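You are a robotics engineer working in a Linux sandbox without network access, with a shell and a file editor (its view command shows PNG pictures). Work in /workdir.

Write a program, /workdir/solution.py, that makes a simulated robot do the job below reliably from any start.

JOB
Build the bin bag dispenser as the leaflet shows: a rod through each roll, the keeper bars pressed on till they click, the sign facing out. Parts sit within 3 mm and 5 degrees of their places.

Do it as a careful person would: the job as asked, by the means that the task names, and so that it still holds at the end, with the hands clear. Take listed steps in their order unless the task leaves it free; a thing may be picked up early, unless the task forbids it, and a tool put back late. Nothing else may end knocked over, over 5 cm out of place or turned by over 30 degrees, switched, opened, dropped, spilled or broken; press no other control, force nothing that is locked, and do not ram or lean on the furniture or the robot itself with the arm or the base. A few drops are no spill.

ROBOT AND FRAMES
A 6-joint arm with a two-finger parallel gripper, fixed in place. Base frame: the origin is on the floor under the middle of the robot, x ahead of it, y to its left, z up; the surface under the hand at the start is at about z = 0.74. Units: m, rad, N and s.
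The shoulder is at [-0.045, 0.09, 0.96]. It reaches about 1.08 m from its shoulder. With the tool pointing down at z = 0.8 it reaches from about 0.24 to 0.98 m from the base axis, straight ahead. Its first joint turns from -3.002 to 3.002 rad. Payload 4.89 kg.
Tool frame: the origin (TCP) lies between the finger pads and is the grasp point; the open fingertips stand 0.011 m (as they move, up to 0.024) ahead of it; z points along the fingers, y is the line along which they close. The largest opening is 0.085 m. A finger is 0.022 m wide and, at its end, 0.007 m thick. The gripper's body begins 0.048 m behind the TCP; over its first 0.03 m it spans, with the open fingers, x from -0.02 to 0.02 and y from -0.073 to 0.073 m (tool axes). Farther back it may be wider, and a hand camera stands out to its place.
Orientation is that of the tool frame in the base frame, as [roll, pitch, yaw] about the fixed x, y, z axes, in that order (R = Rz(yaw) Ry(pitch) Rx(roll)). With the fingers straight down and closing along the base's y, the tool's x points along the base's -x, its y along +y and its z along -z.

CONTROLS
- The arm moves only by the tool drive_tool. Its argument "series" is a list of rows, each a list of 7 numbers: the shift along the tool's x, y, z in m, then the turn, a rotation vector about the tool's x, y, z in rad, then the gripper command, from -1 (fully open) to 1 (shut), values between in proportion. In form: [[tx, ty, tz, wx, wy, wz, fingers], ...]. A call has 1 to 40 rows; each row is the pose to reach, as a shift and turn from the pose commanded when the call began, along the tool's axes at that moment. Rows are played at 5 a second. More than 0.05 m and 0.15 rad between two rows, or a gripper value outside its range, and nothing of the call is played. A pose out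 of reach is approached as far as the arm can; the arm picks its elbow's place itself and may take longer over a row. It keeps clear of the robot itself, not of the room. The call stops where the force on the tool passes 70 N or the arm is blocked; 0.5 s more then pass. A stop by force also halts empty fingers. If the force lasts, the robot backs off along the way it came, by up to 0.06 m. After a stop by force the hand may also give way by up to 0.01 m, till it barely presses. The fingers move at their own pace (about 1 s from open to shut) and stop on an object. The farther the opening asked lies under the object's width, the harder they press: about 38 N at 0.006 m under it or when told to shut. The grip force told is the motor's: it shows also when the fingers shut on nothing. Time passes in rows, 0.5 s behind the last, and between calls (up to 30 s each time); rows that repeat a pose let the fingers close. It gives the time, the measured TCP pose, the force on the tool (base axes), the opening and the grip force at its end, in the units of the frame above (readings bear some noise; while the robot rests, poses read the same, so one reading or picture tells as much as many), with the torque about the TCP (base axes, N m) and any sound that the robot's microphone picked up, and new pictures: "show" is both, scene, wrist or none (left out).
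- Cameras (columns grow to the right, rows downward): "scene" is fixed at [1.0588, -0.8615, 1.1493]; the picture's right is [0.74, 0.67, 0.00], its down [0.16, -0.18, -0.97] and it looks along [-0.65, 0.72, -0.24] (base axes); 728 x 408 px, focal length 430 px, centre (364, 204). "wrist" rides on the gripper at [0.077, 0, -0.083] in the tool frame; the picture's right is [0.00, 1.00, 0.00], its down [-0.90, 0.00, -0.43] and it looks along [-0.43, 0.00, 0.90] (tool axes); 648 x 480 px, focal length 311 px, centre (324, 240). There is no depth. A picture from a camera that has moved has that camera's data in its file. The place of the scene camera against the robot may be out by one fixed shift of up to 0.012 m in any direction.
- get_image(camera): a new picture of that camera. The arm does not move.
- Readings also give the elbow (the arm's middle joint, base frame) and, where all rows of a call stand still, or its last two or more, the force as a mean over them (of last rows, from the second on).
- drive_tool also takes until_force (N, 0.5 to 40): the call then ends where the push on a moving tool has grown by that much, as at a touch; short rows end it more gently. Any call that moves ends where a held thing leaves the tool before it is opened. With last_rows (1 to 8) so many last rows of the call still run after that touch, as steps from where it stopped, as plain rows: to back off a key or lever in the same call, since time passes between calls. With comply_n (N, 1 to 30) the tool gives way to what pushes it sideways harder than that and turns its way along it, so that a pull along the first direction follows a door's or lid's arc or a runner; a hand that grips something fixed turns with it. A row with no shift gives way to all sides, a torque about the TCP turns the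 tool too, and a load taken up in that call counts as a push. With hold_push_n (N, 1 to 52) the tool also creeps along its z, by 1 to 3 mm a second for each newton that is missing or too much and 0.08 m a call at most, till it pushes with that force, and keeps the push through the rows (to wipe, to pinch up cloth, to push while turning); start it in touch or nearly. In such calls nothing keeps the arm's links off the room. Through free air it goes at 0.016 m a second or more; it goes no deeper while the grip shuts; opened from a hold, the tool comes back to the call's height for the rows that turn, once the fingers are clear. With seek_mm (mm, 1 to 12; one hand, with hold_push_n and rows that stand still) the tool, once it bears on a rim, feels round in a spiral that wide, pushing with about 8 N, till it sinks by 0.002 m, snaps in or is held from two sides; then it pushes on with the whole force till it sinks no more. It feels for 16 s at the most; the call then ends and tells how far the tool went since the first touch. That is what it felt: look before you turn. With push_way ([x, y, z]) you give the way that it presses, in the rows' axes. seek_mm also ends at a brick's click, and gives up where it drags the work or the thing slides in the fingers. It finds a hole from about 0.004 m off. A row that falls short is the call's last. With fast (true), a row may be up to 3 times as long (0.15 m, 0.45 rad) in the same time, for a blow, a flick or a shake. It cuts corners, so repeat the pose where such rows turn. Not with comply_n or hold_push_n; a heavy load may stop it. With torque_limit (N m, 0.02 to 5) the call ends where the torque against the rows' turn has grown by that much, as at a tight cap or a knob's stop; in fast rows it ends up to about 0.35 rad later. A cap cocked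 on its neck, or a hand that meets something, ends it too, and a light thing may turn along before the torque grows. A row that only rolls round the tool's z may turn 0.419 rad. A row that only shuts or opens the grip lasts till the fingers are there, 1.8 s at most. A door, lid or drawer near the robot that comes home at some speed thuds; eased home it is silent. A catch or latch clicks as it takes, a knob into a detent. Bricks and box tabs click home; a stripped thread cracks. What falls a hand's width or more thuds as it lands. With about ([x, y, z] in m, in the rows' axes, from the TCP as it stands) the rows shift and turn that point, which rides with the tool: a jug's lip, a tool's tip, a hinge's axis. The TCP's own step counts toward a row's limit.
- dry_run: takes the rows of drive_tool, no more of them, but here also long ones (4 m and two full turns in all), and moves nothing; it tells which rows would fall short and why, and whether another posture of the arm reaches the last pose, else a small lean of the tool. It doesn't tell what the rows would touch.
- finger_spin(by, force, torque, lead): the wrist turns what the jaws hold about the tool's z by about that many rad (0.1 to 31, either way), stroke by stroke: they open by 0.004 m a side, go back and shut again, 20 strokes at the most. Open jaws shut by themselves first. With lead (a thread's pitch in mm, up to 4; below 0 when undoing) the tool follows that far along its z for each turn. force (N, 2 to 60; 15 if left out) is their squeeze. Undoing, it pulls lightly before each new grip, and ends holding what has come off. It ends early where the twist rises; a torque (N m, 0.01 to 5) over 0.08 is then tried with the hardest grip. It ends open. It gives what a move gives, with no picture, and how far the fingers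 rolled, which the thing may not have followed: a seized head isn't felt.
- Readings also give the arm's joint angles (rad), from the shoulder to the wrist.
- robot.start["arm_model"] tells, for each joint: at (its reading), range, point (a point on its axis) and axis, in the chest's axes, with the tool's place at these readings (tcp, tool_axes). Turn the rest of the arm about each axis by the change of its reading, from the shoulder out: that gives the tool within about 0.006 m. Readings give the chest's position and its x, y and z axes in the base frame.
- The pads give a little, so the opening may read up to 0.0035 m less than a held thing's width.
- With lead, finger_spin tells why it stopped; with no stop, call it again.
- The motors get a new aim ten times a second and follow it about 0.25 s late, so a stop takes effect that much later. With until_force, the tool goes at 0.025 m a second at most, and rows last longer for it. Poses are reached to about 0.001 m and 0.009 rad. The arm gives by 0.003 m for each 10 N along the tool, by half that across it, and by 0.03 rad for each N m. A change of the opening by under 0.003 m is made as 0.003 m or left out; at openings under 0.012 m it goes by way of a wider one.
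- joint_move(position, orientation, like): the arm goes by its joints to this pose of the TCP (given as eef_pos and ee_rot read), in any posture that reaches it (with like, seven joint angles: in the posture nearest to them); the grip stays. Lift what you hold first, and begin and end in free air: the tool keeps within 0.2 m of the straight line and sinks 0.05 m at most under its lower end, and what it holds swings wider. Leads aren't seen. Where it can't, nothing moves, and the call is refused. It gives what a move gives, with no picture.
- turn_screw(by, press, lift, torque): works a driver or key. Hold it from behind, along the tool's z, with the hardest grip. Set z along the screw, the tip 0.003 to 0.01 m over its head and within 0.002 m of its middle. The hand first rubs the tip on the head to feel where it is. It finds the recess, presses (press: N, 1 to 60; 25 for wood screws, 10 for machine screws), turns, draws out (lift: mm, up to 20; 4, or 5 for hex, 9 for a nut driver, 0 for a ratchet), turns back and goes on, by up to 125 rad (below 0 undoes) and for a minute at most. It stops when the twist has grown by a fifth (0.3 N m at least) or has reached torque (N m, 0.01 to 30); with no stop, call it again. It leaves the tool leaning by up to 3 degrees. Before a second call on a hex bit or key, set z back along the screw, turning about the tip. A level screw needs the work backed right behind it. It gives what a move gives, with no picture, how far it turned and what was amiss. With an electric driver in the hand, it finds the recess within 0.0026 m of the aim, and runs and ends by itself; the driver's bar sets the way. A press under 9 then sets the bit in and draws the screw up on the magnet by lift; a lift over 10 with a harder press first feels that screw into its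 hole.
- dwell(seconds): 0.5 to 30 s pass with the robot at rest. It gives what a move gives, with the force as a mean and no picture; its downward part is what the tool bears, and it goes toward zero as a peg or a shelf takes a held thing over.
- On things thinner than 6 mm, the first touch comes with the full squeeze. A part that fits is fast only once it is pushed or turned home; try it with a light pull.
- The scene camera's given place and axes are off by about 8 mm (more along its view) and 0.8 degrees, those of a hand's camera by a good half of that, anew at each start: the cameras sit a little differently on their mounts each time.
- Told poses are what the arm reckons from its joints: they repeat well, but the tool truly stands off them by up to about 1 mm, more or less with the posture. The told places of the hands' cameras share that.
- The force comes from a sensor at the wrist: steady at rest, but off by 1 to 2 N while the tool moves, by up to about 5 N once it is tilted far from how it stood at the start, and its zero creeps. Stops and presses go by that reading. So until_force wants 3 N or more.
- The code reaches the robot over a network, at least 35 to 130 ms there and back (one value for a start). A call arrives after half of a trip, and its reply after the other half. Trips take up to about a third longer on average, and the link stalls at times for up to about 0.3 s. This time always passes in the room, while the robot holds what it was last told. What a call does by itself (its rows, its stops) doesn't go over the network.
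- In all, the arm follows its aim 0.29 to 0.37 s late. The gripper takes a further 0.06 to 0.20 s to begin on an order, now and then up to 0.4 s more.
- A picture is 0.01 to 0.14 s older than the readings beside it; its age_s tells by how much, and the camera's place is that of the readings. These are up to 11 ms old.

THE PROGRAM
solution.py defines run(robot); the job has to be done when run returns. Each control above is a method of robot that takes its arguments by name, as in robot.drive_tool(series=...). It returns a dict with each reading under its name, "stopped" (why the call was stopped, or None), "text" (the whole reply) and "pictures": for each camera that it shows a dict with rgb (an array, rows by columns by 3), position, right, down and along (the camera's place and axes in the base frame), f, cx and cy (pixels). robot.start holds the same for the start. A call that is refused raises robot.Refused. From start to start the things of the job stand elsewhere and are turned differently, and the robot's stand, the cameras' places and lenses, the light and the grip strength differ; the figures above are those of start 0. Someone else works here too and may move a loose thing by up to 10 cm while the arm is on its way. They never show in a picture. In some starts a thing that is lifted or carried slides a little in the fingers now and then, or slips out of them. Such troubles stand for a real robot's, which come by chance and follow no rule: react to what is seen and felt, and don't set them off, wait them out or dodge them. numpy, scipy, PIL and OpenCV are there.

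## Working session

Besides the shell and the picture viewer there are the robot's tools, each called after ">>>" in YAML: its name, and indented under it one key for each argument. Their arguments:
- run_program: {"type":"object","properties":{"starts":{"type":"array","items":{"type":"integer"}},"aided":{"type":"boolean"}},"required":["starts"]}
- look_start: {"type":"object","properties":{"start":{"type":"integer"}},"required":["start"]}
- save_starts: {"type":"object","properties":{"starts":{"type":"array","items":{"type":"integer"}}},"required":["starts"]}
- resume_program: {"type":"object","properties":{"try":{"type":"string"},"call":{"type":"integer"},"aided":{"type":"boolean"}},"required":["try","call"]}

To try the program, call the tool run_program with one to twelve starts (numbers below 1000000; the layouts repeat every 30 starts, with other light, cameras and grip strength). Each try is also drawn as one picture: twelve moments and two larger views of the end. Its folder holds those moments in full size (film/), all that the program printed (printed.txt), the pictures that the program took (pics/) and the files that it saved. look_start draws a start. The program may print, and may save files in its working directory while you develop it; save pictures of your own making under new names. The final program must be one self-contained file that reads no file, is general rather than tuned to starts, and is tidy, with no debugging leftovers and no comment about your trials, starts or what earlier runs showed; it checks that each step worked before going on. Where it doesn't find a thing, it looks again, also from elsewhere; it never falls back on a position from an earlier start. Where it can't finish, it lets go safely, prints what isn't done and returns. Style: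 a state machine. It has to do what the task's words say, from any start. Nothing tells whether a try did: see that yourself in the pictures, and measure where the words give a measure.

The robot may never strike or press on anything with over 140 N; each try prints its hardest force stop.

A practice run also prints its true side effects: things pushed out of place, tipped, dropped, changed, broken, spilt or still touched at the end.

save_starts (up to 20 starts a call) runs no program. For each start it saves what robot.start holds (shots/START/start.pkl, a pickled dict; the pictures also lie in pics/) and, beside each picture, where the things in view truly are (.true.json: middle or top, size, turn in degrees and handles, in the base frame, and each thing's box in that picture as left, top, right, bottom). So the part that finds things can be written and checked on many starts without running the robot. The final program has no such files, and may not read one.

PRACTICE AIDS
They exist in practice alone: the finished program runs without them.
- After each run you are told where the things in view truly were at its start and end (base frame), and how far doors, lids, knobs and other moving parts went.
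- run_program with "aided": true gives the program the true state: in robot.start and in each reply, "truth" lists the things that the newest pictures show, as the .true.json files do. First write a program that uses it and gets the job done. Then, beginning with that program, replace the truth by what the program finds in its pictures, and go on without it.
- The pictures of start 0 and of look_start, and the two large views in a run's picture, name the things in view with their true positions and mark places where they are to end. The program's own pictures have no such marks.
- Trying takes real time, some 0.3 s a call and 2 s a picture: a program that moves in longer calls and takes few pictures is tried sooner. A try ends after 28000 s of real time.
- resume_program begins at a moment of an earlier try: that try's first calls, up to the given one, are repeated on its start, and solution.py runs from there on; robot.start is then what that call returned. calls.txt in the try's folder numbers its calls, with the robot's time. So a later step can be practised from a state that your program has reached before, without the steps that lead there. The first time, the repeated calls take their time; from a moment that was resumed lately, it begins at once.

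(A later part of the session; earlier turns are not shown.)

>>> run_program:
  starts: [20,22,23,24,25,26]
  aided: true

```text
start 20: the program ran to its end; ended at 411 s after 171 calls; force stops 0; side effects: none; picture: runs/037_start20/film.png
truly, at the start (base frame, m): dispenser base middle [0.403, 0.398, 0.752], turned -48.0 degrees; side plate middle [0.469, 0.208, 0.779], turned -55.0 degrees; side plate middle [0.495, 0.172, 0.779], turned -55.0 degrees; rod middle [0.191, 0.553, 0.76], turned -31.0 degrees; black bag roll middle [0.388, 0.725, 0.822], turned 33.0 degrees; rod middle [0.225, 0.532, 0.76], turned -31.0 degrees; green bag roll middle [0.269, 0.801, 0.822], turned 70.0 degrees; rod middle [0.259, 0.512, 0.76], turned -31.0 degrees; blue bag roll middle [0.06, 0.592, 0.822], turned 54.0 degrees; colour sign middle [0.521, 0.135, 0.764], turned -145.0 degrees; keeper bar middle [0.625, 0.144, 0.748], turned -51.0 degrees; keeper bar middle [0.733, 0.15, 0.748], turned -56.0 degrees; plate rack middle [0.495, 0.172, 0.75], turned -55.0 degrees
truly, at the end (base frame, m): dispenser base middle [0.403, 0.398, 0.752], turned -48.0 degrees; side plate middle [0.475, 0.335, 0.853], turned -48.0 degrees; side plate middle [0.499, 0.168, 0.779], turned -54.0 degrees; rod middle [0.191, 0.553, 0.76], turned -31.0 degrees; black bag roll middle [0.388, 0.725, 0.822], turned 33.0 degrees; rod middle [0.225, 0.532, 0.76], turned -31.0 degrees; green bag roll middle [0.269, 0.801, 0.822], turned 70.0 degrees; rod middle [0.259, 0.512, 0.76], turned -31.0 degrees; blue bag roll middle [0.06, 0.592, 0.822], turned 54.0 degrees; colour sign middle [0.525, 0.132, 0.764], turned -144.0 degrees; keeper bar middle [0.625, 0.144, 0.748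], turned -51.0 degrees; keeper bar middle [0.733, 0.15, 0.748], turned -56.0 degrees; plate rack middle [0.499, 0.168, 0.75], turned -54.0 degrees; dispenser leaflet middle [0.624, 0.555, 0.873], turned -45.0 degrees
Setback while trying to stand a side plate in its channel: the part has slipped out of the fingers.
Setback while trying to stand a fallen part on its end: there is no room to take the side plate.
Setback while trying to slide a part into the open: there is no way to slide the side plate clear.
Setback while trying to stand a fallen part on its end: there is no room to take the side plate.
Setback while trying to slide a part into the open: there is no way to slide the side plate clear.
Setback while trying to stand a fallen part on its end: there is no room to take the side plate.
Setback while trying to slide a part into the open: there is no way to slide the side plate clear.
Setback while trying to stand a fallen part on its end: there is no room to take the side plate.
Setback while trying to slide a part into the open: there is no way to slide the side plate clear.
Setback while trying to stand a fallen part on its end: there is no room to take the side plate.
Setback while trying to slide a part into the open: there is no way to slide the side plate clear.
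Setback while trying to stand a fallen part on its end: there is no room to take the side plate.
Setback while trying to slide a part into the open: there is no way to slide the side plate clear.
Setback while trying to stand a fallen part on its end: there is no room to take the side plate.
Setback while trying to slide a part into the open: there is no way to slide the side plate clear.
Setback while trying to stand a fallen part on its end: there is no room to take the side plate.
Setback while trying to stand a fallen part on its end: there is no room to take the side plate.
Setback while trying to stand a side plate in its channel: the arm was held up on its way.
Not done: side plate, side plate, blue roll, green roll, black roll, keeper bar, keeper bar, sign.

start 22: the program ran to its end; ended at 1066 s after 435 calls; force stops 0; side effects: none; picture: runs/037_start22/film.png
truly, at the start (base frame, m): dispenser base middle [0.443, 0.33, 0.752], turned -50.0 degrees; side plate middle [0.527, 0.182, 0.779], turned -48.0 degrees; side plate middle [0.557, 0.149, 0.779], turned -48.0 degrees; rod middle [0.256, 0.502, 0.76], turned -50.0 degrees; black bag roll middle [0.205, 0.636, 0.822], turned -65.0 degrees; rod middle [0.282, 0.471, 0.76], turned -50.0 degrees; green bag roll middle [0.341, 0.79, 0.822], turned 119.0 degrees; rod middle [0.308, 0.441, 0.76], turned -50.0 degrees; blue bag roll middle [0.08, 0.567, 0.822], turned 80.0 degrees; colour sign middle [0.587, 0.116, 0.764], turned -138.0 degrees; keeper bar middle [0.636, 0.069, 0.748], turned -56.0 degrees; keeper bar middle [0.725, 0.013, 0.748], turned 164.0 degrees; plate rack middle [0.557, 0.149, 0.75], turned -48.0 degrees
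truly, at the end (base frame, m): dispenser base middle [0.443, 0.33, 0.752], turned -50.0 degrees; side plate middle [0.512, 0.263, 0.781], turned -50.0 degrees; side plate middle [0.389, 0.409, 0.781], turned -50.0 degrees; rod middle [0.256, 0.502, 0.76], turned -50.0 degrees; black bag roll middle [0.205, 0.636, 0.822], turned -65.0 degrees; rod middle [0.282, 0.471, 0.76], turned -50.0 degrees; green bag roll middle [0.341, 0.79, 0.822], turned 119.0 degrees; rod middle [0.308, 0.441, 0.76], turned -50.0 degrees; blue bag roll middle [0.08, 0.567, 0.822], turned 80.0 degrees; colour sign middle [0.585, 0.115, 0.764], turned -138.0 degrees; keeper bar middle [0.636, 0.069, 0.748], turned -56.0 degrees; keeper bar middle [0.71, 0.34, 0.748], turned 120.0 degrees; dispenser leaflet middle [0.562, 0.581, 0.873], turned -48.0 degrees; plate rack middle [0.557, 0.149, 0.75], turned -48.0 degrees
Setback while trying to stand a side plate in its channel: the part has slipped out of the fingers.
Setback while trying to press a keeper bar on: the part has slipped out of the fingers.
Setback while trying to tip a keeper bar onto its groove: there is no room to take the keeper bar.
Not done: blue roll, green roll, black roll, keeper bar, keeper bar, sign.

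start 23: the program ran to its end; ended at 539 s after 268 calls; force stops 0; side effects: none; picture: runs/037_start23/film.png
truly, at the start (base frame, m): dispenser base middle [0.611, 0.414, 0.752], turned -47.0 degrees; side plate middle [0.689, 0.265, 0.779], turned -38.0 degrees; side plate middle [0.724, 0.237, 0.779], turned -38.0 degrees; rod middle [0.372, 0.549, 0.76], turned -36.0 degrees; black bag roll middle [0.269, 0.59, 0.822], turned -135.0 degrees; rod middle [0.404, 0.526, 0.76], turned -36.0 degrees; green bag roll middle [0.369, 0.702, 0.822], turned -28.0 degrees; rod middle [0.437, 0.502, 0.76], turned -36.0 degrees; blue bag roll middle [0.243, 0.717, 0.822], turned -43.0 degrees; colour sign middle [0.759, 0.209, 0.764], turned -128.0 degrees; keeper bar middle [0.81, 0.18, 0.748], turned -45.0 degrees; keeper bar middle [0.95, 0.159, 0.748], turned 0.0 degrees; plate rack middle [0.724, 0.237, 0.75], turned -38.0 degrees
truly, at the end (base frame, m): dispenser base middle [0.611, 0.414, 0.752], turned -47.0 degrees; side plate middle [0.684, 0.352, 0.781], turned -47.0 degrees; side plate middle [0.553, 0.49, 0.781], turned -47.0 degrees; rod middle [0.372, 0.549, 0.76], turned -36.0 degrees; black bag roll middle [0.269, 0.59, 0.822], turned -135.0 degrees; rod middle [0.404, 0.526, 0.76], turned -36.0 degrees; green bag roll middle [0.369, 0.702, 0.822], turned -28.0 degrees; rod middle [0.437, 0.502, 0.76], turned -36.0 degrees; blue bag roll middle [0.243, 0.717, 0.822], turned -43.0 degrees; colour sign middle [0.484, 0.288, 0.75], turned -126.0 degrees; keeper bar middle [0.553, 0.49, 0.815], turned 134.0 degrees; keeper bar middle [0.684, 0.352, 0.815], turned -46.0 degrees; plate rack middle [0.724, 0.237, 0.75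], turned -38.0 degrees; rod rest middle [0.405, 0.525, 0.751], turned 54.0 degrees
Setback while trying to stand a side plate in its channel: the part has slipped out of the fingers.
Setback while trying to press a keeper bar on: the part has slipped out of the fingers.
Setback while trying to stand the sign in its slot: the part has slipped out of the fingers.
Setback while trying to stand a fallen part on its end: the fingers did not shut on the sign.
Setback while trying to stand a fallen part on its end: the fingers did not shut on the sign.
Setback while trying to stand a fallen part on its end: the fingers did not shut on the sign.
Setback while trying to stand a fallen part on its end: the fingers did not shut on the sign.
Setback while trying to stand a fallen part on its end: the fingers did not shut on the sign.
Setback while trying to stand a fallen part on its end: the fingers did not shut on the sign.
Setback while trying to stand a fallen part on its end: the fingers did not shut on the sign.
Setback while trying to stand a fallen part on its end: the fingers did not shut on the sign.
Setback while trying to stand a fallen part on its end: the fingers did not shut on the sign.
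Setback while trying to stand a fallen part on its end: the fingers did not shut on the sign.
Setback while trying to stand a fallen part on its end: the fingers did not shut on the sign.
Not done: blue roll, green roll, black roll, sign.

start 24: the program ran to its end; ended at 641 s after 231 calls; force stops 0; side effects: none; picture: runs/037_start24/film.png
truly, at the start (base frame, m): dispenser base middle [0.512, 0.417, 0.752], turned 51.0 degrees; side plate middle [0.617, 0.257, 0.779], turned -43.0 degrees; side plate middle [0.65, 0.227, 0.779], turned -43.0 degrees; rod middle [0.324, 0.602, 0.76], turned -43.0 degrees; black bag roll middle [0.293, 0.672, 0.822], turned -38.0 degrees; rod middle [0.353, 0.574, 0.76], turned -43.0 degrees; green bag roll middle [0.208, 0.595, 0.822], turned 132.0 degrees; rod middle [0.382, 0.547, 0.76], turned -43.0 degrees; blue bag roll middle [0.408, 0.764, 0.822], turned 83.0 degrees; colour sign middle [0.683, 0.196, 0.764], turned -133.0 degrees; keeper bar middle [0.726, 0.165, 0.748], turned -49.0 degrees; keeper bar middle [0.788, 0.076, 0.748], turned -7.0 degrees; rod rest middle [0.354, 0.574, 0.751], turned 47.0 degrees
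truly, at the end (base frame, m): dispenser base middle [0.512, 0.417, 0.752], turned 51.0 degrees; side plate middle [0.409, 0.283, 0.753], turned 45.0 degrees; side plate middle [0.65, 0.227, 0.779], turned -43.0 degrees; rod middle [0.324, 0.602, 0.76], turned -43.0 degrees; black bag roll middle [0.293, 0.672, 0.822], turned -38.0 degrees; rod middle [0.353, 0.574, 0.76], turned -43.0 degrees; green bag roll middle [0.208, 0.595, 0.822], turned 132.0 degrees; rod middle [0.382, 0.547, 0.76], turned -43.0 degrees; blue bag roll middle [0.408, 0.764, 0.822], turned 83.0 degrees; colour sign middle [0.683, 0.196, 0.764], turned -133.0 degrees; keeper bar middle [0.726, 0.165, 0.748], turned -49.0 degrees; keeper bar middle [0.788, 0.076, 0.748], turned -7.0 degrees; plate rack middle [0.65, 0.227, 0.75], turned -43.0 degrees; rod rest middle [0.354, 0.574, 0.751], turned 47.0 degrees; dispenser leaflet middle [0.67, 0.641, 0.873], turned -46.0 degrees
Setback while trying to stand a side plate in its channel: the part has slipped out of the fingers.
Setback while trying to stand a side plate in its channel: the side plate sits askew in the fingers.
Setback while trying to stand a side plate in its channel: the side plate is not where it was.
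Setback while trying to stand a side plate in its channel: the side plate is not where it was.
Setback while trying to stand a side plate in its channel: the side plate is not where it was.
Setback while trying to stand a side plate in its channel: the side plate is not where it was.
Setback while trying to stand a side plate in its channel: the side plate is not where it was.
Setback while trying to stand a side plate in its channel: the side plate is not where it was.
Setback while trying to stand a side plate in its channel: the side plate is not where it was.
Setback while trying to stand a side plate in its channel: the side plate is not where it was.
Setback while trying to stand a side plate in its channel: the side plate is not where it was.
Not done: side plate, side plate, blue roll, green roll, black roll, keeper bar, keeper bar, sign.

start 25: the program ran to its end; ended at 548 s after 232 calls; force stops 0; side effects: none; picture: runs/037_start25/film.png
truly, at the start (base frame, m): dispenser base middle [0.551, 0.457, 0.752], turned 138.0 degrees; side plate middle [0.618, 0.289, 0.779], turned -50.0 degrees; side plate middle [0.647, 0.254, 0.779], turned -50.0 degrees; rod middle [0.361, 0.622, 0.76], turned -42.0 degrees; black bag roll middle [0.184, 0.642, 0.822], turned -142.0 degrees; rod middle [0.391, 0.595, 0.76], turned -42.0 degrees; green bag roll middle [0.286, 0.77, 0.822], turned -151.0 degrees; rod middle [0.42, 0.569, 0.76], turned -42.0 degrees; blue bag roll middle [0.437, 0.797, 0.822], turned 50.0 degrees; colour sign middle [0.675, 0.219, 0.764], turned -140.0 degrees; keeper bar middle [0.751, 0.215, 0.748], turned -41.0 degrees; keeper bar middle [0.796, 0.114, 0.748], turned -16.0 degrees; rod rest middle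 [0.392, 0.594, 0.751], turned 48.0 degrees
truly, at the end (base frame, m): dispenser base middle [0.551, 0.457, 0.752], turned 138.0 degrees; side plate middle [0.474, 0.514, 0.781], turned -42.0 degrees; side plate middle [0.614, 0.386, 0.781], turned 138.0 degrees; rod middle [0.361, 0.622, 0.76], turned -42.0 degrees; black bag roll middle [0.184, 0.642, 0.822], turned -142.0 degrees; rod middle [0.391, 0.595, 0.76], turned -42.0 degrees; green bag roll middle [0.286, 0.77, 0.822], turned -151.0 degrees; rod middle [0.42, 0.569, 0.76], turned -42.0 degrees; blue bag roll middle [0.437, 0.797, 0.822], turned 50.0 degrees; colour sign middle [0.72, 0.219, 0.746], turned -140.0 degrees; keeper bar middle [0.614, 0.386, 0.815], turned -42.0 degrees; keeper bar middle [0.474, 0.514, 0.815], turned -42.0 degrees; plate rack middle [0.647, 0.254, 0.75], turned -50.0 degrees
Setback while trying to stand a side plate in its channel: the part has slipped out of the fingers.
Setback while trying to press a keeper bar on: the part has slipped out of the fingers.
Setback while trying to press a keeper bar on: the fingers did not shut on the keeper bar.
Setback while trying to press a keeper bar on: no longer in its place: keeper bar.
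Setback while trying to stand the sign in its slot: the part has slipped out of the fingers.
Setback while trying to stand a fallen part on its end: there is no room to take the sign.
Setback while trying to stand a fallen part on its end: there is no room to take the sign.
Setback while trying to slide a part into the open: there is no way to slide the sign clear.
Setback while trying to stand a fallen part on its end: there is no room to take the sign.
Setback while trying to slide a part into the open: there is no way to slide the sign clear.
Setback while trying to stand a fallen part on its end: there is no room to take the sign.
Setback while trying to slide a part into the open: there is no way to slide the sign clear.
Setback while trying to stand a fallen part on its end: there is no room to take the sign.
Setback while trying to slide a part into the open: there is no way to slide the sign clear.
Setback while trying to stand a fallen part on its end: there is no room to take the sign.
Setback while trying to slide a part into the open: there is no way to slide the sign clear.
Setback while trying to stand a fallen part on its end: there is no room to take the sign.
Setback while trying to slide a part into the open: there is no way to slide the sign clear.
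Setback while trying to stand a fallen part on its end: there is no room to take the sign.
Setback while trying to slide a part into the open: there is no way to slide the sign clear.
Setback while trying to stand a fallen part on its end: there is no room to take the sign.
Setback while trying to slide a part into the open: there is no way to slide the sign clear.
Setback while trying to stand a fallen part on its end: there is no room to take the sign.
Setback while trying to slide a part into the open: there is no way to slide the sign clear.
Setback while trying to stand a fallen part on its end: there is no room to take the sign.
Setback while trying to slide a part into the open: there is no way to slide the sign clear.
Not done: blue roll, green roll, black roll, sign.

start 26: the program ran to its end; ended at 196 s after 94 calls; force stops 0; side effects: none; picture: runs/037_start26/film.png
truly, at the start (base frame, m): dispenser base middle [0.575, 0.467, 0.752], turned -36.0 degrees; side plate middle [0.717, 0.374, 0.779], turned -47.0 degrees; side plate middle [0.747, 0.341, 0.779], turned -47.0 degrees; rod middle [0.365, 0.625, 0.76], turned -38.0 degrees; black bag roll middle [0.28, 0.737, 0.822], turned 41.0 degrees; rod middle [0.396, 0.6, 0.76], turned -38.0 degrees; green bag roll middle [0.435, 0.787, 0.822], turned -147.0 degrees; rod middle [0.428, 0.576, 0.76], turned -38.0 degrees; blue bag roll middle [0.225, 0.628, 0.822], turned 9.0 degrees; colour sign middle [0.778, 0.308, 0.764], turned -137.0 degrees; keeper bar middle [0.768, 0.207, 0.748], turned -54.0 degrees; keeper bar middle [0.819, 0.131, 0.748], turned -24.0 degrees; rod rest middle [0.397, 0.6, 0.751], turned 52.0 degrees; dispenser leaflet middle [0.731, 0.672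, 0.873], turned -45.0 degrees; plate rack middle [0.747, 0.341, 0.75], turned -47.0 degrees
truly, at the end (base frame, m): dispenser base middle [0.575, 0.467, 0.752], turned -36.0 degrees; side plate middle [0.674, 0.399, 0.76], turned -36.0 degrees; side plate middle [0.748, 0.341, 0.779], turned -47.0 degrees; rod middle [0.365, 0.625, 0.76], turned -38.0 degrees; black bag roll middle [0.28, 0.737, 0.822], turned 41.0 degrees; rod middle [0.396, 0.6, 0.76], turned -38.0 degrees; green bag roll middle [0.435, 0.787, 0.822], turned -147.0 degrees; rod middle [0.428, 0.576, 0.76], turned -38.0 degrees; blue bag roll middle [0.225, 0.628, 0.822], turned 9.0 degrees; colour sign middle [0.778, 0.308, 0.764], turned -137.0 degrees; keeper bar middle [0.768, 0.207, 0.748], turned -54.0 degrees; keeper bar middle [0.819, 0.131, 0.748], turned -24.0 degrees; plate rack middle [0.748, 0.341, 0.75], turned -47.0 degrees; dispenser leaflet middle [0.731, 0.672, 0.873], turned -45.0 degrees
Setback while trying to stand a side plate in its channel: the part has slipped out of the fingers.
Setback while trying to stand a fallen part on its end: there is no room to take the side plate.
Setback while trying to slide a part into the open: there is no way to slide the side plate clear.
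Setback while trying to stand a fallen part on its end: there is no room to take the side plate.
Setback while trying to slide a part into the open: there is no way to slide the side plate clear.
Setback while trying to stand a fallen part on its end: there is no room to take the side plate.
Setback while trying to slide a part into the open: there is no way to slide the side plate clear.
Setback while trying to stand a fallen part on its end: there is no room to take the side plate.
Setback while trying to slide a part into the open: there is no way to slide the side plate clear.
Setback while trying to stand a fallen part on its end: there is no room to take the side plate.
Setback while trying to slide a part into the open: there is no way to slide the side plate clear.
Setback while trying to stand a fallen part on its end: there is no room to take the side plate.
Setback while trying to slide a part into the open: there is no way to slide the side plate clear.
Setback while trying to stand a fallen part on its end: there is no room to take the side plate.
Setback while trying to slide a part into the open: there is no way to slide the side plate clear.
Setback while trying to stand a fallen part on its end: there is no room to take the side plate.
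Setback while trying to slide a part into the open: there is no way to slide the side plate clear.
Setback while trying to stand a fallen part on its end: there is no room to take the side plate.
Setback while trying to slide a part into the open: there is no way to slide the side plate clear.
Setback while trying to stand a fallen part on its end: there is no room to take the side plate.
Setback while trying to slide a part into the open: there is no way to slide the side plate clear.
Setback while trying to stand a fallen part on its end: there is no room to take the side plate.
Setback while trying to slide a part into the open: there is no way to slide the side plate clear.
Not done: side plate, side plate, blue roll, green roll, black roll, keeper bar, keeper bar, sign.
```

```bash
cd /workdir; ls; ls dev; wc -l src/*.py; ls -d 0* tries 2>/dev/null | tail -5
```

```text
__pycache__
dev
pics
runs
shots
solution.py
src
start0
v
build.sh
calb.py
data
dry.py
ed.py
ex1.py
ex2.py
ex3.py
ex4.py
ex5.py
ex6.py
fp.py
glint.py
head.py
huntb.py
lay.py
lay2.py
layouts.pkl
layouts.py
lg
lib.py
lib0.py
meas.py
mkrods.py
mont.py
pics.py
replay.py
resume.py
rodlib.py
rp.py
slides.py
spy.py
stat.py
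t1.py
t2.py
t3.py
t4.py
t5.py
t6.py
t7.py
u.py
   113 src/a_geom.py
   313 src/b_shapes.py
   616 src/c_vision.py
   171 src/d_arm.py
   267 src/e_bench.py
   185 src/f_pilot.py
   325 src/g_worker.py
   735 src/h_job.py
  2725 total
```

```bash
cd /workdir; cat src/h_job.py
```

```text
# ---------------------------------------------------------------- the job

class State(Enum):
    SURVEY = "find the parts"
    PLATE = "stand a side plate in its channel"
    LAY = "lay a roll in the rack"
    THREAD = "thread a rod into the roll"
    CENTRE = "push the rod through the roll"
    HANG = "hang the roll in its notches"
    TRIM = "centre the hung roll and its rod"
    KEEPER = "press a keeper bar on"
    SIGN = "stand the sign in its slot"
    SLIDE = "slide a part into the open"
    TIP = "tip a keeper bar onto its groove"
    UPEND = "stand a fallen part on its end"
    SHELVE = "put the sign back in the rack"
    INSPECT = "check the dispenser"
    RECOVER = "get clear and look again"
    END = "end"


class Job(Worker):
    """The state machine. Each state does one step, checks it, and returns the state that follows."""

    ATTEMPTS = 12
    NUDGES = (0, 0), (0, 0), (0.0018, 0), (-0.0018, 0), (0, 0.0018), (0, -0.0018)

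    def __init__(self, robot):
        super().__init__(robot)
        self.done = self.bench.done
        self.surveyed = False
        self.setback = None      # the latest one
        self.kept = None         # a part that has stayed in the hand through one setback

    def run(self):
        handlers = {State.SURVEY: self.survey, State.PLATE: self.fit_plate, State.LAY: self.lay_roll,
                    State.THREAD: self.thread_rod, State.CENTRE: self.centre_rod, State.HANG: self.hang_roll,
                    State.TRIM: self.trim_roll, State.KEEPER: self.press_keeper, State.SIGN: self.fit_sign,
                    State.SLIDE: self.slide_clear, State.TIP: self.tip_keeper, State.UPEND: self.upend,
                    State.SHELVE: self.shelve, State.INSPECT: self.inspect, State.RECOVER: self.recover}
        visits, state = Counter(), self.next_state()
        while state is not State.END:
            step = state, len(self.done)
            visits[step] += 1
            if visits[step] > self.ATTEMPTS * (2 if state is State.RECOVER else 1):
                break
            try:
                state = handlers[state]()
            except (Setback, ArithmeticError, ValueError, cv2.error) as setback:
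                print(f"Setback while trying to {state.value}: {setback}.")
                self.setback = setback
                state = State.SLIDE if isinstance(setback, HemmedIn) else State.RECOVER
        self.finish()

    def next_state(self):
        """The leaflet's first step that is not done."""
        bench = self.bench
        if not self.surveyed:
            return State.SURVEY
        if self.first_open(bench.plates):
            return State.PLATE
        if roll := self.first_open(bench.rolls):
            rod = self.rod_in(roll)
            if rod and roll.carrier is bench.base:
                return State.TRIM
            if rod and abs(rod.local.p[1]) < 0.002 and not rod.tumbled:
                return State.HANG
            if roll.carrier is not bench.rack or abs(roll.local.p[1]) > 0.045 and not self.pilot.load:
                return State.LAY
            return State.CENTRE if rod else State.THREAD
        if self.first_open(bench.keepers):
            return State.KEEPER
        return State.INSPECT if bench.sign in self.done else State.SIGN

    def first_open(self, parts):
        return next((part for part in parts if part not in self.done), None)

    def rod_in(self, roll):
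        return next((rod for rod in self.bench.rods if rod.carrier is roll and not rod.lost), None)

    # ------------------------------------------------------------ survey

    def survey(self):
        bench, pilot = self.bench, self.pilot
        for azimuths, middle, reach in ((FAN, FAN_MIDDLE, FAN_REACH), (WIDE_FAN, (0.15, 0.0), 1.0)):
            shots = self.scan(azimuths)
            pilot.camera.learn_grey([picture for picture, _ in shots])
            bench.front = front_edge(self.views(shots))
            if bench.find(self.views(shots), bench.base, middle, reach, slack=3.0):
                self.calibrate(shots)
                views = self.views(shots)
                for thing in bench.parts:
                    if thing.lost or thing is bench.base:
                        bench.find(views, thing, middle, reach)
                bench.calibrate(views, WIDE[1:], View.of_fingers(shots, pilot.camera))
            if not any(thing.lost for thing in bench.parts if thing is not bench.leaflet):
                self.surveyed = True
                return self.next_state()
        raise Setback("not seen: " + ", ".join(thing.name for thing in bench.parts if thing.lost))

    def calibrate(self, shots):
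        """Adds pictures of the base from several sides, and finds from them how the camera sits on its mount."""
        bench, pilot, found = self.bench, self.pilot, self.bench.base.pose
        centre = bench.base.centre
        sides = (1.5, 0.40, 0.0), (0.0, 0.38, 0.25), (-1.5, 0.40, -0.25), (-2.5, 0.42, -0.1)
        poses = [pilot.aimed_at(centre, distance, heading_of(centre) + swing, lean) for swing, distance, lean in sides]
        shots += self.shots_from([pose.at_height(max(pose.p[2], TABLE_Z + 0.3)) for pose in poses])
        views = self.views(shots)
        for fingers in (View.of_fingers(shots, pilot.camera), None):
            bench.calibrate(views, (20, 14, 11) + WIDE, fingers)
            if sum(bench.borne_out([view], bench.base) for view in views[-4:]) >= 3:
                pilot.camera.mask_margin = 3
                return
            pilot.camera.error, bench.base.pose = Pose(), found
        raise Setback("the pictures of the base do not agree")

    # ------------------------------------------------------------ side plates, keeper bars and the sign

    def free_channels(self):
        taken = [np.sign(plate.local.p[0]) for plate in self.bench.plates if plate in self.done]
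        return [side * CHANNEL_X for side in BOTH_WAYS if side not in taken]

    def bare_plate(self):
        bench = self.bench
        return next(p for p in bench.plates if not any(k.carrier is p for k in bench.keepers if k in self.done))

    def places(self, part):
        """The (cost, pose) pairs of where a flat part may end."""
        base = self.bench.base.pose
        if part is self.bench.sign:
            return [(0, base @ flat(0, SIGN_SLOT_Y, FLOOR, math.pi / 2))]
        if part in self.bench.plates:
            poses = [base @ flat(x, 0, FLOOR) for x in self.free_channels()]
        else:
            plate = self.bare_plate().pose
            poses = [Pose(plate @ (0, 0, PLATE_H - KEEPER_SKIRT), upright(plate).R)]
        return [(0, turned_round(pose, way)) for pose, way in product(poses, BOTH_WAYS)]

    def edge_grip(self, part, places):
        """The least trouble with which a flat part goes from its upper edge to one of the places, and that grip."""
        aside, depth = {"side plate": (0.036, 0.022), "keeper bar": (0.036, 0.0115), "sign": (0.0, 0.013)}[part.name]
        frame = part.plumb if part.upended else part.pose       # the fingers tip a part that leans in its slot upright
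        top, grips = frame @ Pose((0, 0, part.shape.hi[2])), []
        wide = part.width + 0.016 + 2.3 * np.linalg.norm(frame @ part.shape.middle - part.centre)
        for way, lean, end in product(BOTH_WAYS, np.arange(-4, 5) * 0.15, (-1, 1)[:1 + bool(aside)]):
            pose = straddle(top, end * way * aside, depth - 0.008 * abs(lean), part.width, way, lean)
            cost = 3 * max(abs(lean), math.acos(np.clip(-pose.R[2, 2], -1, 1))) + 3 * (end > 0)
            grips.append((cost, Grip(pose, wide)))
        opening = part.width + 0.01
        return self.best_grip(part, grips, lambda in_hand: self.choose_place(in_hand, places, opening, [part])[0])

    def fetch_flat(self, part):
        """Takes a flat part by its upper edge; tells whether it can be had so."""
        if self.pilot.load:
            return abs(part.local.R[1, 0]) > 0.9 and part.local.R[2, 2] < 0
        if part is self.bench.sign:
            if abs(part.pose.R[2, 0]) > 0.4:
                return False
            self.read_sign()
        elif part in self.bench.keepers and part.tumbled:
            self.read_keeper(part)
        else:
            self.locate(part)
        _, grip = self.edge_grip(part, self.places(part))
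        if grip:
            self.take(part, grip)
        return grip is not None

    def insert(self, holder, places, entry, force):
        """Pushes the held part down into or onto its holder, which it enters by `entry`."""
        arm, part = self.arm, self.pilot.load
        opening, heights = self.spanned(part) + 0.01, (entry + 0.1, entry + 0.012)
        tight = part is self.bench.sign and holder is self.bench.base
        for across, along in self.NUDGES:
            place = self.bring(holder, places, opening, heights) @ part.local
            aim = place.moved(across * place.R[:, 0] + along * np.cross(UP, place.R[:, 0]))
            if not tight:
                arm.move(raised(aim @ part.local.inv(), entry + 0.004))
            if not tight or self.hook_in(aim, entry):
                arm.sounds.clear()
                arm.feel(raised(aim @ part.local.inv(), -0.01 - 0.0003 * force), force, 0.0025)
                if self.clicked() or self.is_down(place, entry):
                    self.let_go(holder, opening, place)
                    return
            arm.move(raised(arm.aim, entry + 0.003), 0.008)
            heights = heights[-1:]
        raise Setback(f"the {part.name} does not go home")

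    def hook_in(self, place, entry):
        """Dips a corner of the held sign into its slot, feels for the floor and the slot's end, and lowers the rest.

        Tells whether both were felt, and then takes from them how the sign sits in the fingers.
        """
        arm, sign = self.arm, self.bench.sign
        side = -math.copysign(1, sign.local.R[0, 1])
        corner = Pose((0, side * SIGN_HALF, 0))

        def dipped(inset, height, dip=0.12):
            offset = Pose((across, -side * inset, height), turn((-side * dip, 0, 0)))
            return place @ corner @ offset @ (sign.local @ corner).inv()

        def reached():
            return ((place @ corner).inv() @ arm.aim @ sign.local @ corner).p * (1, -side, 1)

        rim = entry
        for across in vec(0, 1, -1, 2, -2, 0) * 0.0008:
            arm.move(dipped(0.008, entry + 0.012), 0.01)
            if arm.feel(dipped(0.008, -0.006), 4, 0.002):
                return False
            if (floor := reached()[2]) < rim - 0.005:
                break
            rim = max(rim, floor)
        else:
            return False
        arm.move(dipped(0.008, floor + 0.002), rest=0)
        if arm.feel(dipped(-0.008, floor + 0.002), 3.5, 0.0008):
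            return False
        end = reached()[1] - 0.0006
        arm.feel(dipped(end, floor + 0.002, 0), 8, 0.0015)
        sign.local = dipped(end, floor, 0).inv() @ place
        return True

    def is_down(self, place, entry):
        """Tells whether the held part has sunk to its place, both by the hand's height and as it is seen."""
        part = self.pilot.load
        view = self.pilot.look()
        middle = (part.centre - place @ part.shape.middle)[2]
        self.measure_load(view)
        highest = (part.pose @ part.shape.corners - place @ part.shape.corners)[:, 2].max()
        return middle < 0.36 * entry and highest < 0.55 * entry

    def clicked(self):
        return any(word in sound for sound in self.arm.sounds for word in ("snap", "click"))

    def seated(self, part):
        """Looks at a flat part on the base from the side, and tells whether all of it is in one of its places."""
        bench = self.bench
        face = self.near_face(part) if part in bench.plates else -part.pose.R[:, 0]
        view, before = self.locate(part, heading_of(-face), 0.3, face), part.local
        fit([view], bench.scene, [Freedom(part, SUNK, Pose(part.centre, part.pose.R))], WIDE)
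        if part.local.p[2] < FLOOR - 0.001:
            part.local = before
        corners = part.pose @ part.shape.corners
        offs = [(np.abs(corners - place @ part.shape.corners).max(), place) for _, place in self.places(part)]
        off, place = min(offs, key=itemgetter(0))
        if off < 0.0035 and bench.borne_out([view], part):
            part.pose = place
            self.done.add(part)
        return part in self.done

    def fit_plate(self):
        base, plate = self.bench.base, self.first_open(self.bench.plates)
        if plate.carrier is not base or not self.seated(plate):
            if not self.fetch_flat(plate):
                return State.UPEND
            self.insert(base, lambda: self.places(plate), CHANNEL_TOP - FLOOR, 14)
        return self.next_state()

    def press_keeper(self):
        keeper, plate = self.first_open(self.bench.keepers), self.bare_plate()
        if not self.pilot.load:
            self.locate(self.bench.base)
        if not self.fetch_flat(keeper):
            return State.TIP
        self.insert(plate, lambda: self.places(keeper), KEEPER_SKIRT, 30)
        for along in (0, 0.07, -0.07):
            if not self.clicked():
                self.push_down(keeper, along, 35)
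        if not self.clicked():
            raise Setback("the keeper bar did not click")
        self.done.add(keeper)
        return self.next_state()

    def read_keeper(self, keeper):
        """Locates a keeper bar that has tumbled, and finds which way up it is.

        Its underside has the dark groove, its sides a faint seam, and its top is plain.
        """
        def line(pose, unseen):
            keeper.pose = pose
            lines = [view.groove(keeper, self.bench.scene) for view in views]
            return max((depth for depth in lines if depth is not None), default=unseen)

        across = upright(keeper.pose)
        views = [self.locate(keeper, across.yaw, 0.26, way * across.R[:, 0]) for way in BOTH_WAYS]
        poses = [keeper.flipped(0, quarter * math.pi / 2, 0) for quarter in range(4)]
        merits = [line(pose, 0.15) - line(poses[k - 2], 0.0) + 0.015 * pose.R[2, 2] for k, pose in enumerate(poses)]
        keeper.pose = poses[np.argmax(merits)]

    def push_down(self, part, along, force):
        """Presses on the top of a part with the shut fingertips."""
        top = part.pose @ Pose((0, 0, part.shape.hi[2]))
        _, pose = cheapest([(0, straddle(top, along, 0, 0, way)) for way in BOTH_WAYS],
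                           lambda pose: self.pilot.trouble([pose, raised(pose, 0.03)], 0, [part]))
        if pose is None:
            raise Setback(f"there is no room to press on the {part.name}")
        self.pilot.travel(self.above(pose, 0.03), 0.0)
        self.arm.move(raised(pose, 0.012))
        self.arm.feel(raised(pose, -0.006 - 0.0003 * force), force, 0.0025)
        self.withdraw()

    def fit_sign(self):
        base, sign = self.bench.base, self.bench.sign
        if sign.carrier is base and sign.tumbled:
            self.read_sign()
< truncated lines 308-434 >
...s = (0, 0.2, -0.2, 0.4, -0.4), (0, 0.35, -0.35), (0,), (depth,)
            if roll.carrier is self.bench.astray:
                choices = ((0, 0.4, -0.4, 0.8, -0.8), (0, 0.35, -0.35, 0.7, -0.7, 1.0, -1.0),
                           (0, 0.035, -0.035, 0.068, -0.068), (depth, 0.004, -0.002))
            return [(3 * abs(lean) + 3 * abs(tilt) + 30 * abs(along) + 300 * (depth - reach),
                     Grip(straddle(upright(roll.pose), along, reach, roll.width, way, lean, tilt), opening))
                    for way, lean, tilt, along, reach in product(BOTH_WAYS, *choices)]
        frame = Pose(roll.centre, STANDING.R)
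        return [(3 * abs(lean - 0.72) + 0.3 * (way < 0) + 40 * (0.032 - below),
                 Grip(straddle(frame, below - ROLL_HALF, 0.014, roll.width, way, way * lean, tilt), opening))
                for way, lean, below, tilt in product(BOTH_WAYS, (0.6, 0.72, 0.85, 1.0), (0.032, 0.022),
                                                      np.radians(np.arange(0, 360, 10)))]

    @staticmethod
    def towards_hand(in_hand):
        """A round part's pose in the hand, turned about its own axis so that its z axis is on the hand's side."""
        return upright(in_hand, -UP)

    def fetch_roll(self, roll, places, openings, depth):
        """Takes a roll with a grip that suits the places; `openings` are those for taking it and for letting go."""
        @lru_cache(None)
        def onward(key):
            in_hand = Pose(key[:3], np.reshape(key[3:], (3, 3)))
            return self.choose_place(in_hand, places(), openings[1], self.bench.group(roll))[0]

        def key_of(in_hand):
            pose = self.towards_hand(in_hand)
            return tuple(np.r_[pose.p, pose.R.ravel()].round(3) + 0.0)

        self.take(roll, self.choose_grip(roll, self.roll_grips(roll, openings[0], depth), lambda p: onward(key_of(p))))

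    def lay_roll(self):
        bench, arm, roll = self.bench, self.arm, self.first_open(self.bench.rolls)

        def cradled(shift):
            return bench.rack.pose @ flat(-RACK_PITCH / 2, shift, CRADLE_Z)

        def places():
            return [(2 * abs(tilt) + costs[shift], turned_round(tilted(cradled(shift), tilt), way))
                    for way, tilt, shift in product(BOTH_WAYS, (0, 0.25, -0.25, 0.5, -0.5), costs)]

        costs = {shift: 30 * abs(shift) + min(self.choose_hold(roll, cradled(shift))[0], 20)
                 for shift in (0, 0.02, -0.02, 0.035, -0.035)}
        if not self.pilot.load:
            self.locate(roll, distance=0.4)
            self.fetch_roll(roll, places, (0.07, 0.062), 0.012)
        roll.local = self.towards_hand(roll.local)
        goal = self.bring(bench.rack, places, 0.062, (0.14,))
        self.pilot.travel(self.above(goal, 0.035))
        arm.feel(raised(goal, -0.008), 4.5)
        self.pilot.track()
        lying = bench.rack.pose.inv() @ roll.pose
        self.let_go(bench.rack, 0.062, turned_round(cradled(lying.p[1]), lying.R[1, 1]))
        self.locate(roll)
        return self.next_state()

    @staticmethod
    def stroke_length(in_hand):
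        """How far a rod that is held so goes into a roll before the fingers come near that."""
        return ROD_HALF + in_hand.p[0] / in_hand.R[0, 1] - 0.019

    def choose_stroke(self, lying, in_hand, ignore):
        """The side and tilt from which the held rod goes best into a roll that is lying at this pose.

        Returns the trouble and a frame in the roll's mouth whose y axis points into the bore.
        """
        def trouble(mouth):
            poses = [mouth @ Pose((0, depth - ROD_HALF, 0)) @ in_hand.inv()
                     for depth in np.linspace(-0.02, self.stroke_length(in_hand), 4)]
            return self.pilot.trouble(poses + [raised(poses[0], 0.04), raised(poses[-1], 0.03)], 0.02, ignore)

        mouths = []
        for way in BOTH_WAYS:
            mouth = turned_round(upright(lying), way) @ Pose((0, -ROLL_HALF, 0))
            might_tip = abs((self.bench.rack.pose.inv() @ mouth.p)[1]) > 0.108
            risk = 5 * might_tip + self.bench.over_edge(mouth @ (0, -ROD_HALF, 0))
            mouths += [(risk + 1.5 * abs(tilt), tilted(mouth, tilt)) for tilt in np.radians(np.arange(-70, 71, 10))]
        return cheapest(mouths, trouble)

    def choose_hold(self, roll, lying):
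        """The trouble of threading such a roll, and how far behind the rod's middle and at what lean to hold it then.

        The hand leans so that its camera sees the bore.
        """
        def trouble(hold):
            in_hand = straddle(Pose(), -hold[0], 0.008, 2 * ROD_R, 1, hold[1]).inv()
            return self.choose_stroke(lying, in_hand, self.bench.group(roll))[0]

        return cheapest([(60 * (0.036 - behind) + 5 * (0.52 - lean), (behind, lean))
                         for behind, lean in product((0.036, 0.021), (0.52, 0.44))], trouble)

    def fetch_rod(self, roll):
        bench = self.bench
        rods = [rod for rod in bench.rods if rod.known and not rod.threaded]
        rods.sort(key=lambda rod: rod.carrier is not bench.astray)
        if not rods:
            raise Setback("there is no rod to be had")
        self.locate(bench.root(rods[0]))
        behind, lean = self.choose_hold(roll, roll.pose)[1] or (0.021, 0.44)

        def trouble(choice):
            rod, grip = choice
            return self.pilot.trouble([raised(grip.pose, height) for height in (0, 0.03, HOVER)], grip.opening, [rod])

        choices = [(2 * abs(tilt) + 250 * (0.01 - depth) + 6 * (depth < 0.004),
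                    (rod, Grip(straddle(upright(rod.pose), -way * behind, depth, rod.width, way, lean, tilt), 0.022)))
                   for rod, way, depth, tilt in product(rods, BOTH_WAYS, (0.01, 0.008, 0.006, 0.004, 0.002),
                                                        (0, 0.12, -0.12, 0.35, -0.35, 0.6, -0.6))
                   if bench.root(rod) is bench.root(rods[0])]
        _, choice = cheapest(choices, trouble)
        if choice is None:
            raise HemmedIn(rods[0], [(cost, grip) for cost, (rod, grip) in choices if rod is rods[0]])
        self.take(*choice)

    def thread_rod(self):
        bench, arm, roll = self.bench, self.arm, self.first_open(self.bench.rolls)
        if not self.pilot.load:
            self.fetch_rod(roll)
        rod = self.pilot.load
        rod.local = self.towards_hand(turned_round(rod.local, -rod.local.R[0, 1]))
        self.locate(roll)
        _, mouth = self.choose_stroke(roll.pose, rod.local, [roll, rod])
        if mouth is None:
            raise Setback("there is no room to thread the rod")

        def inside(depth):
            return mouth @ Pose((0, depth - ROD_HALF, 0)) @ rod.local.inv()

        self.pilot.travel(inside(-0.02))
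        for depth in (-0.014, -0.008):
            arm.move(inside(depth))
            view = self.look()
            self.measure_load(view)
        if evidence([view], bench.scene, roll).colour < 0.4:
            raise Setback(f"the {roll.name} is not in front of the rod")
        arm.move(inside(-0.005))
        rod.berths[1:] = [(roll, roll.pose.inv() @ upright(Pose(roll.centre, mouth.R)) @ Pose((0, 0, -ROLL_SAG)))]
        for depth in (0.025, 0.06):
            if not arm.feel(inside(depth), 6) or self.pushed_along(roll, (depth - 0.004) * mouth.R[:, 1]):
                arm.move(inside(-0.02), 0.01)
                raise Setback("the rod missed the bore")
        depth = self.stroke_length(rod.local)
        goal = inside(depth)
        arm.feel(goal, 8)
        rod.put_on(roll, upright(mouth).moved(arm.aim.p - goal.p) @ Pose((0, depth - ROD_HALF, -ROLL_SAG)))
        rod.tumbled = False
        arm.grip(0.022)
        self.withdraw()
        return self.next_state()

    def pushed_along(self, roll, shift):
        """Tells whether a new view shows the roll shifted by so much, rather than where it was."""
        pushed = self.pilot.look().favour(roll, self.bench.scene, roll.pose.moved(shift)) > 0.7
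        roll.pose = roll.pose.moved(pushed * shift)
        return pushed

    def centre_rod(self):
        """Pushes the rod to the middle of its roll; from both ends if it is not known how far it sticks out."""
        roll = self.first_open(self.bench.rolls)
        rod = self.rod_in(roll)
        first, pushed = math.copysign(1, rod.local.p[1]), None
        self.locate(roll)
        for side in (first, -first)[:1 + rod.tumbled]:
            if self.push_rod(rod, upright(turned_round(roll.pose, side)) @ Pose((0, 0, -ROLL_SAG))):
                pushed = rod.pose
                self.locate(roll)
                rod.pose = pushed
            elif side * rod.local.p[1] > 0.012:
                raise Setback("there is no room to push the rod")
        rod.tumbled = False
        return self.next_state() if pushed else State.HANG

    def push_rod(self, rod, centred):
        """Pushes a rod, with the edge of the shut fingers, till its end towards +y is no farther out than at this pose.

        Tells whether there was room for that.
        """
        arm, pilot = self.arm, self.pilot

        def touching(offset, way, tilt):
            return straddle(centred, ROD_HALF + FINGER_HALF + offset, 0.012, 0, way, 0, tilt)

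        def trouble(stroke):
            start = touching(*stroke)
            return pilot.trouble([start, raised(start, 0.04), touching(0, *stroke[1:])], 0, [rod])

        out = max((centred.inv() @ rod.centre)[1], 0)
        margins = (0.06, 0.04, 0.025, 0.012) if rod.tumbled else (0.025, 0.012) if out > 0.005 else (0.012, 0.007)
        _, stroke = cheapest([(2 * abs(tilt) + (way < 0) - 100 * margin, (out + margin, way, tilt))
                              for margin, way, tilt in product(margins, BOTH_WAYS, (0, 0.3, -0.3, 0.6, -0.6))], trouble)
        if stroke is None:
            return False
        pilot.travel(self.above(touching(*stroke), 0.04), 0.0)
        if not arm.feel(touching(*stroke), 4):
            rod.pose, rod.tumbled = centred @ Pose((0, stroke[0], 0)), True
            raise Setback("the rod sticks out farther than was thought")
        free = arm.feel(touching(0, *stroke[1:]), 8)
        rod.pose = centred @ Pose((0, (centred.inv() @ arm.pose.p)[1] - ROD_HALF - FINGER_HALF, 0))
        arm.move(arm.aim.moved(0.008 * centred.R[:, 1]), rest=0)
        self.withdraw()
        if not free:
            raise Setback("the rod does not slide")
        return True

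    def hung(self, roll):
        """The pose of a roll that hangs in its place."""
        notch = NOTCH_PITCH * (1 - self.bench.rolls.index(roll))
        return self.bench.base.pose @ flat(0, notch, ROD_Z - ROLL_SAG, math.pi / 2)

    def hang_roll(self):
        bench, arm, roll = self.bench, self.arm, self.first_open(self.bench.rolls)
        rod = self.rod_in(roll)

        def places():
            return [(0, turned_round(self.hung(roll), way)) for way in BOTH_WAYS]

        if not self.pilot.load:
            self.locate(roll)
            self.fetch_roll(roll, places, (0.062, 0.058), 0.009)
        roll.local, rod.pose = self.towards_hand(roll.local), rod.pose
        clear = PLATE_H - NOTCH_FLOOR + 2 * ROLL_SAG
        goal = self.bring(bench.base, places, 0.058, (clear + 0.1, clear + 0.04))
        arm.move(raised(goal, clear + 0.005))
        if not arm.feel(raised(goal, ROLL_SAG + 0.001), 5):
            raise Setback("the rod does not go into its notches")
        if arm.feel(raised(goal, -0.008), 4, 0.002):
            bench.lose(rod)
            raise Setback(f"there is no rod in the {roll.name}")
        place = goal @ roll.local
        self.let_go(bench.base, 0.058, place)
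        rod.pose = place @ Pose((0, 0, ROLL_SAG))
        self.done.discard(rod)
        return self.next_state()

    def trim_roll(self):
        """Evens the ends of a hung rod, and slides its roll along it if that is not in the middle then."""
        bench, roll = self.bench, self.first_open(self.bench.rolls)
        rod = self.rod_in(roll)
        if rod not in self.done:
            self.locate(bench.base)
            for side in BOTH_WAYS:
                self.push_rod(rod, turned_round(self.hung(roll), side) @ Pose((0, 0, ROLL_SAG)))
            self.done.add(rod)
        facing = bench.base.pose.yaw + math.pi / 2
        self.locate(roll, facing if abs(wrap(facing - heading_of(roll.centre))) < 2 else facing + math.pi)
        if abs(roll.local.p[0]) < 0.0014:
            self.done.add(roll)
        else:
            shift = -roll.local.p[0] * bench.base.pose.R[:, 0]
            self.grasp(roll, self.choose_grip(roll, self.roll_grips(roll, 0.06, 0.006), lambda in_hand: 0))
            lifted = raised(self.arm.aim, ROLL_SAG)
            self.arm.follow([lifted, lifted.moved(shift), lifted.moved(shift), self.arm.aim.moved(shift)])
            self.arm.grip(0.058)
            self.withdraw()
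            roll.pose = roll.pose.moved(shift)
        rod.pose = self.hung(roll) @ Pose((0, 0, ROLL_SAG))
        return self.next_state()

    # ------------------------------------------------------------ checking, recovering and ending

    def inspect(self):
        bench = self.bench
        views = [self.locate(bench.base, bench.base.pose.yaw + swing) for swing in (math.pi / 2, 0)]
        for part in self.done - set(bench.rods):
            if evidence(views, bench.scene, part, slack=3.0).sides < 0.4:
                self.done.discard(part)
        return State.END

    def recover(self):
        """Draws the hand back, sets down a part that it cannot go on with, and looks for what is lost."""
        bench, arm, load = self.bench, self.arm, self.pilot.load
        if load and not self.holds(load):
            self.pilot.track()
            bench.lose(load)
        if not self.pilot.load and arm.asked == 0:
            arm.grip(min(arm.opening + 0.01, Arm.FULL_OPENING))
        if arm.pose.p[2] < TABLE_Z + 0.18:
            self.withdraw()
        if self.pilot.load and (load is self.kept or not bench.confirm_held(self.pilot.look(), load)):
            self.put_back()
        self.kept = self.pilot.load
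        for thing in bench.parts if self.surveyed else ():
            if thing.lost and thing is not bench.leaflet:
                self.seek(thing)
        return self.next_state()

    def finish(self):
        """Leaves the hand empty, open and high up, and says what is not done."""
        bench, pilot = self.bench, self.pilot
        try:
            if pilot.load and self.holds(pilot.load):
                self.put_back()
            pilot.travel(pilot.kinematics.drawn_in(self.arm.aim.at_height(TABLE_Z + 0.35)), Arm.FULL_OPENING)
        except Setback as setback:
            print(f"The hand is not clear: {setback}.")
        wanted = [*bench.plates, *bench.rolls, *bench.keepers, bench.sign]
        missing = [part.name for part in wanted if part not in self.done]
        print("Not done: " + ", ".join(missing) + "." if missing else "The dispenser is built.")


def run(robot):
    Job(robot).run()
```

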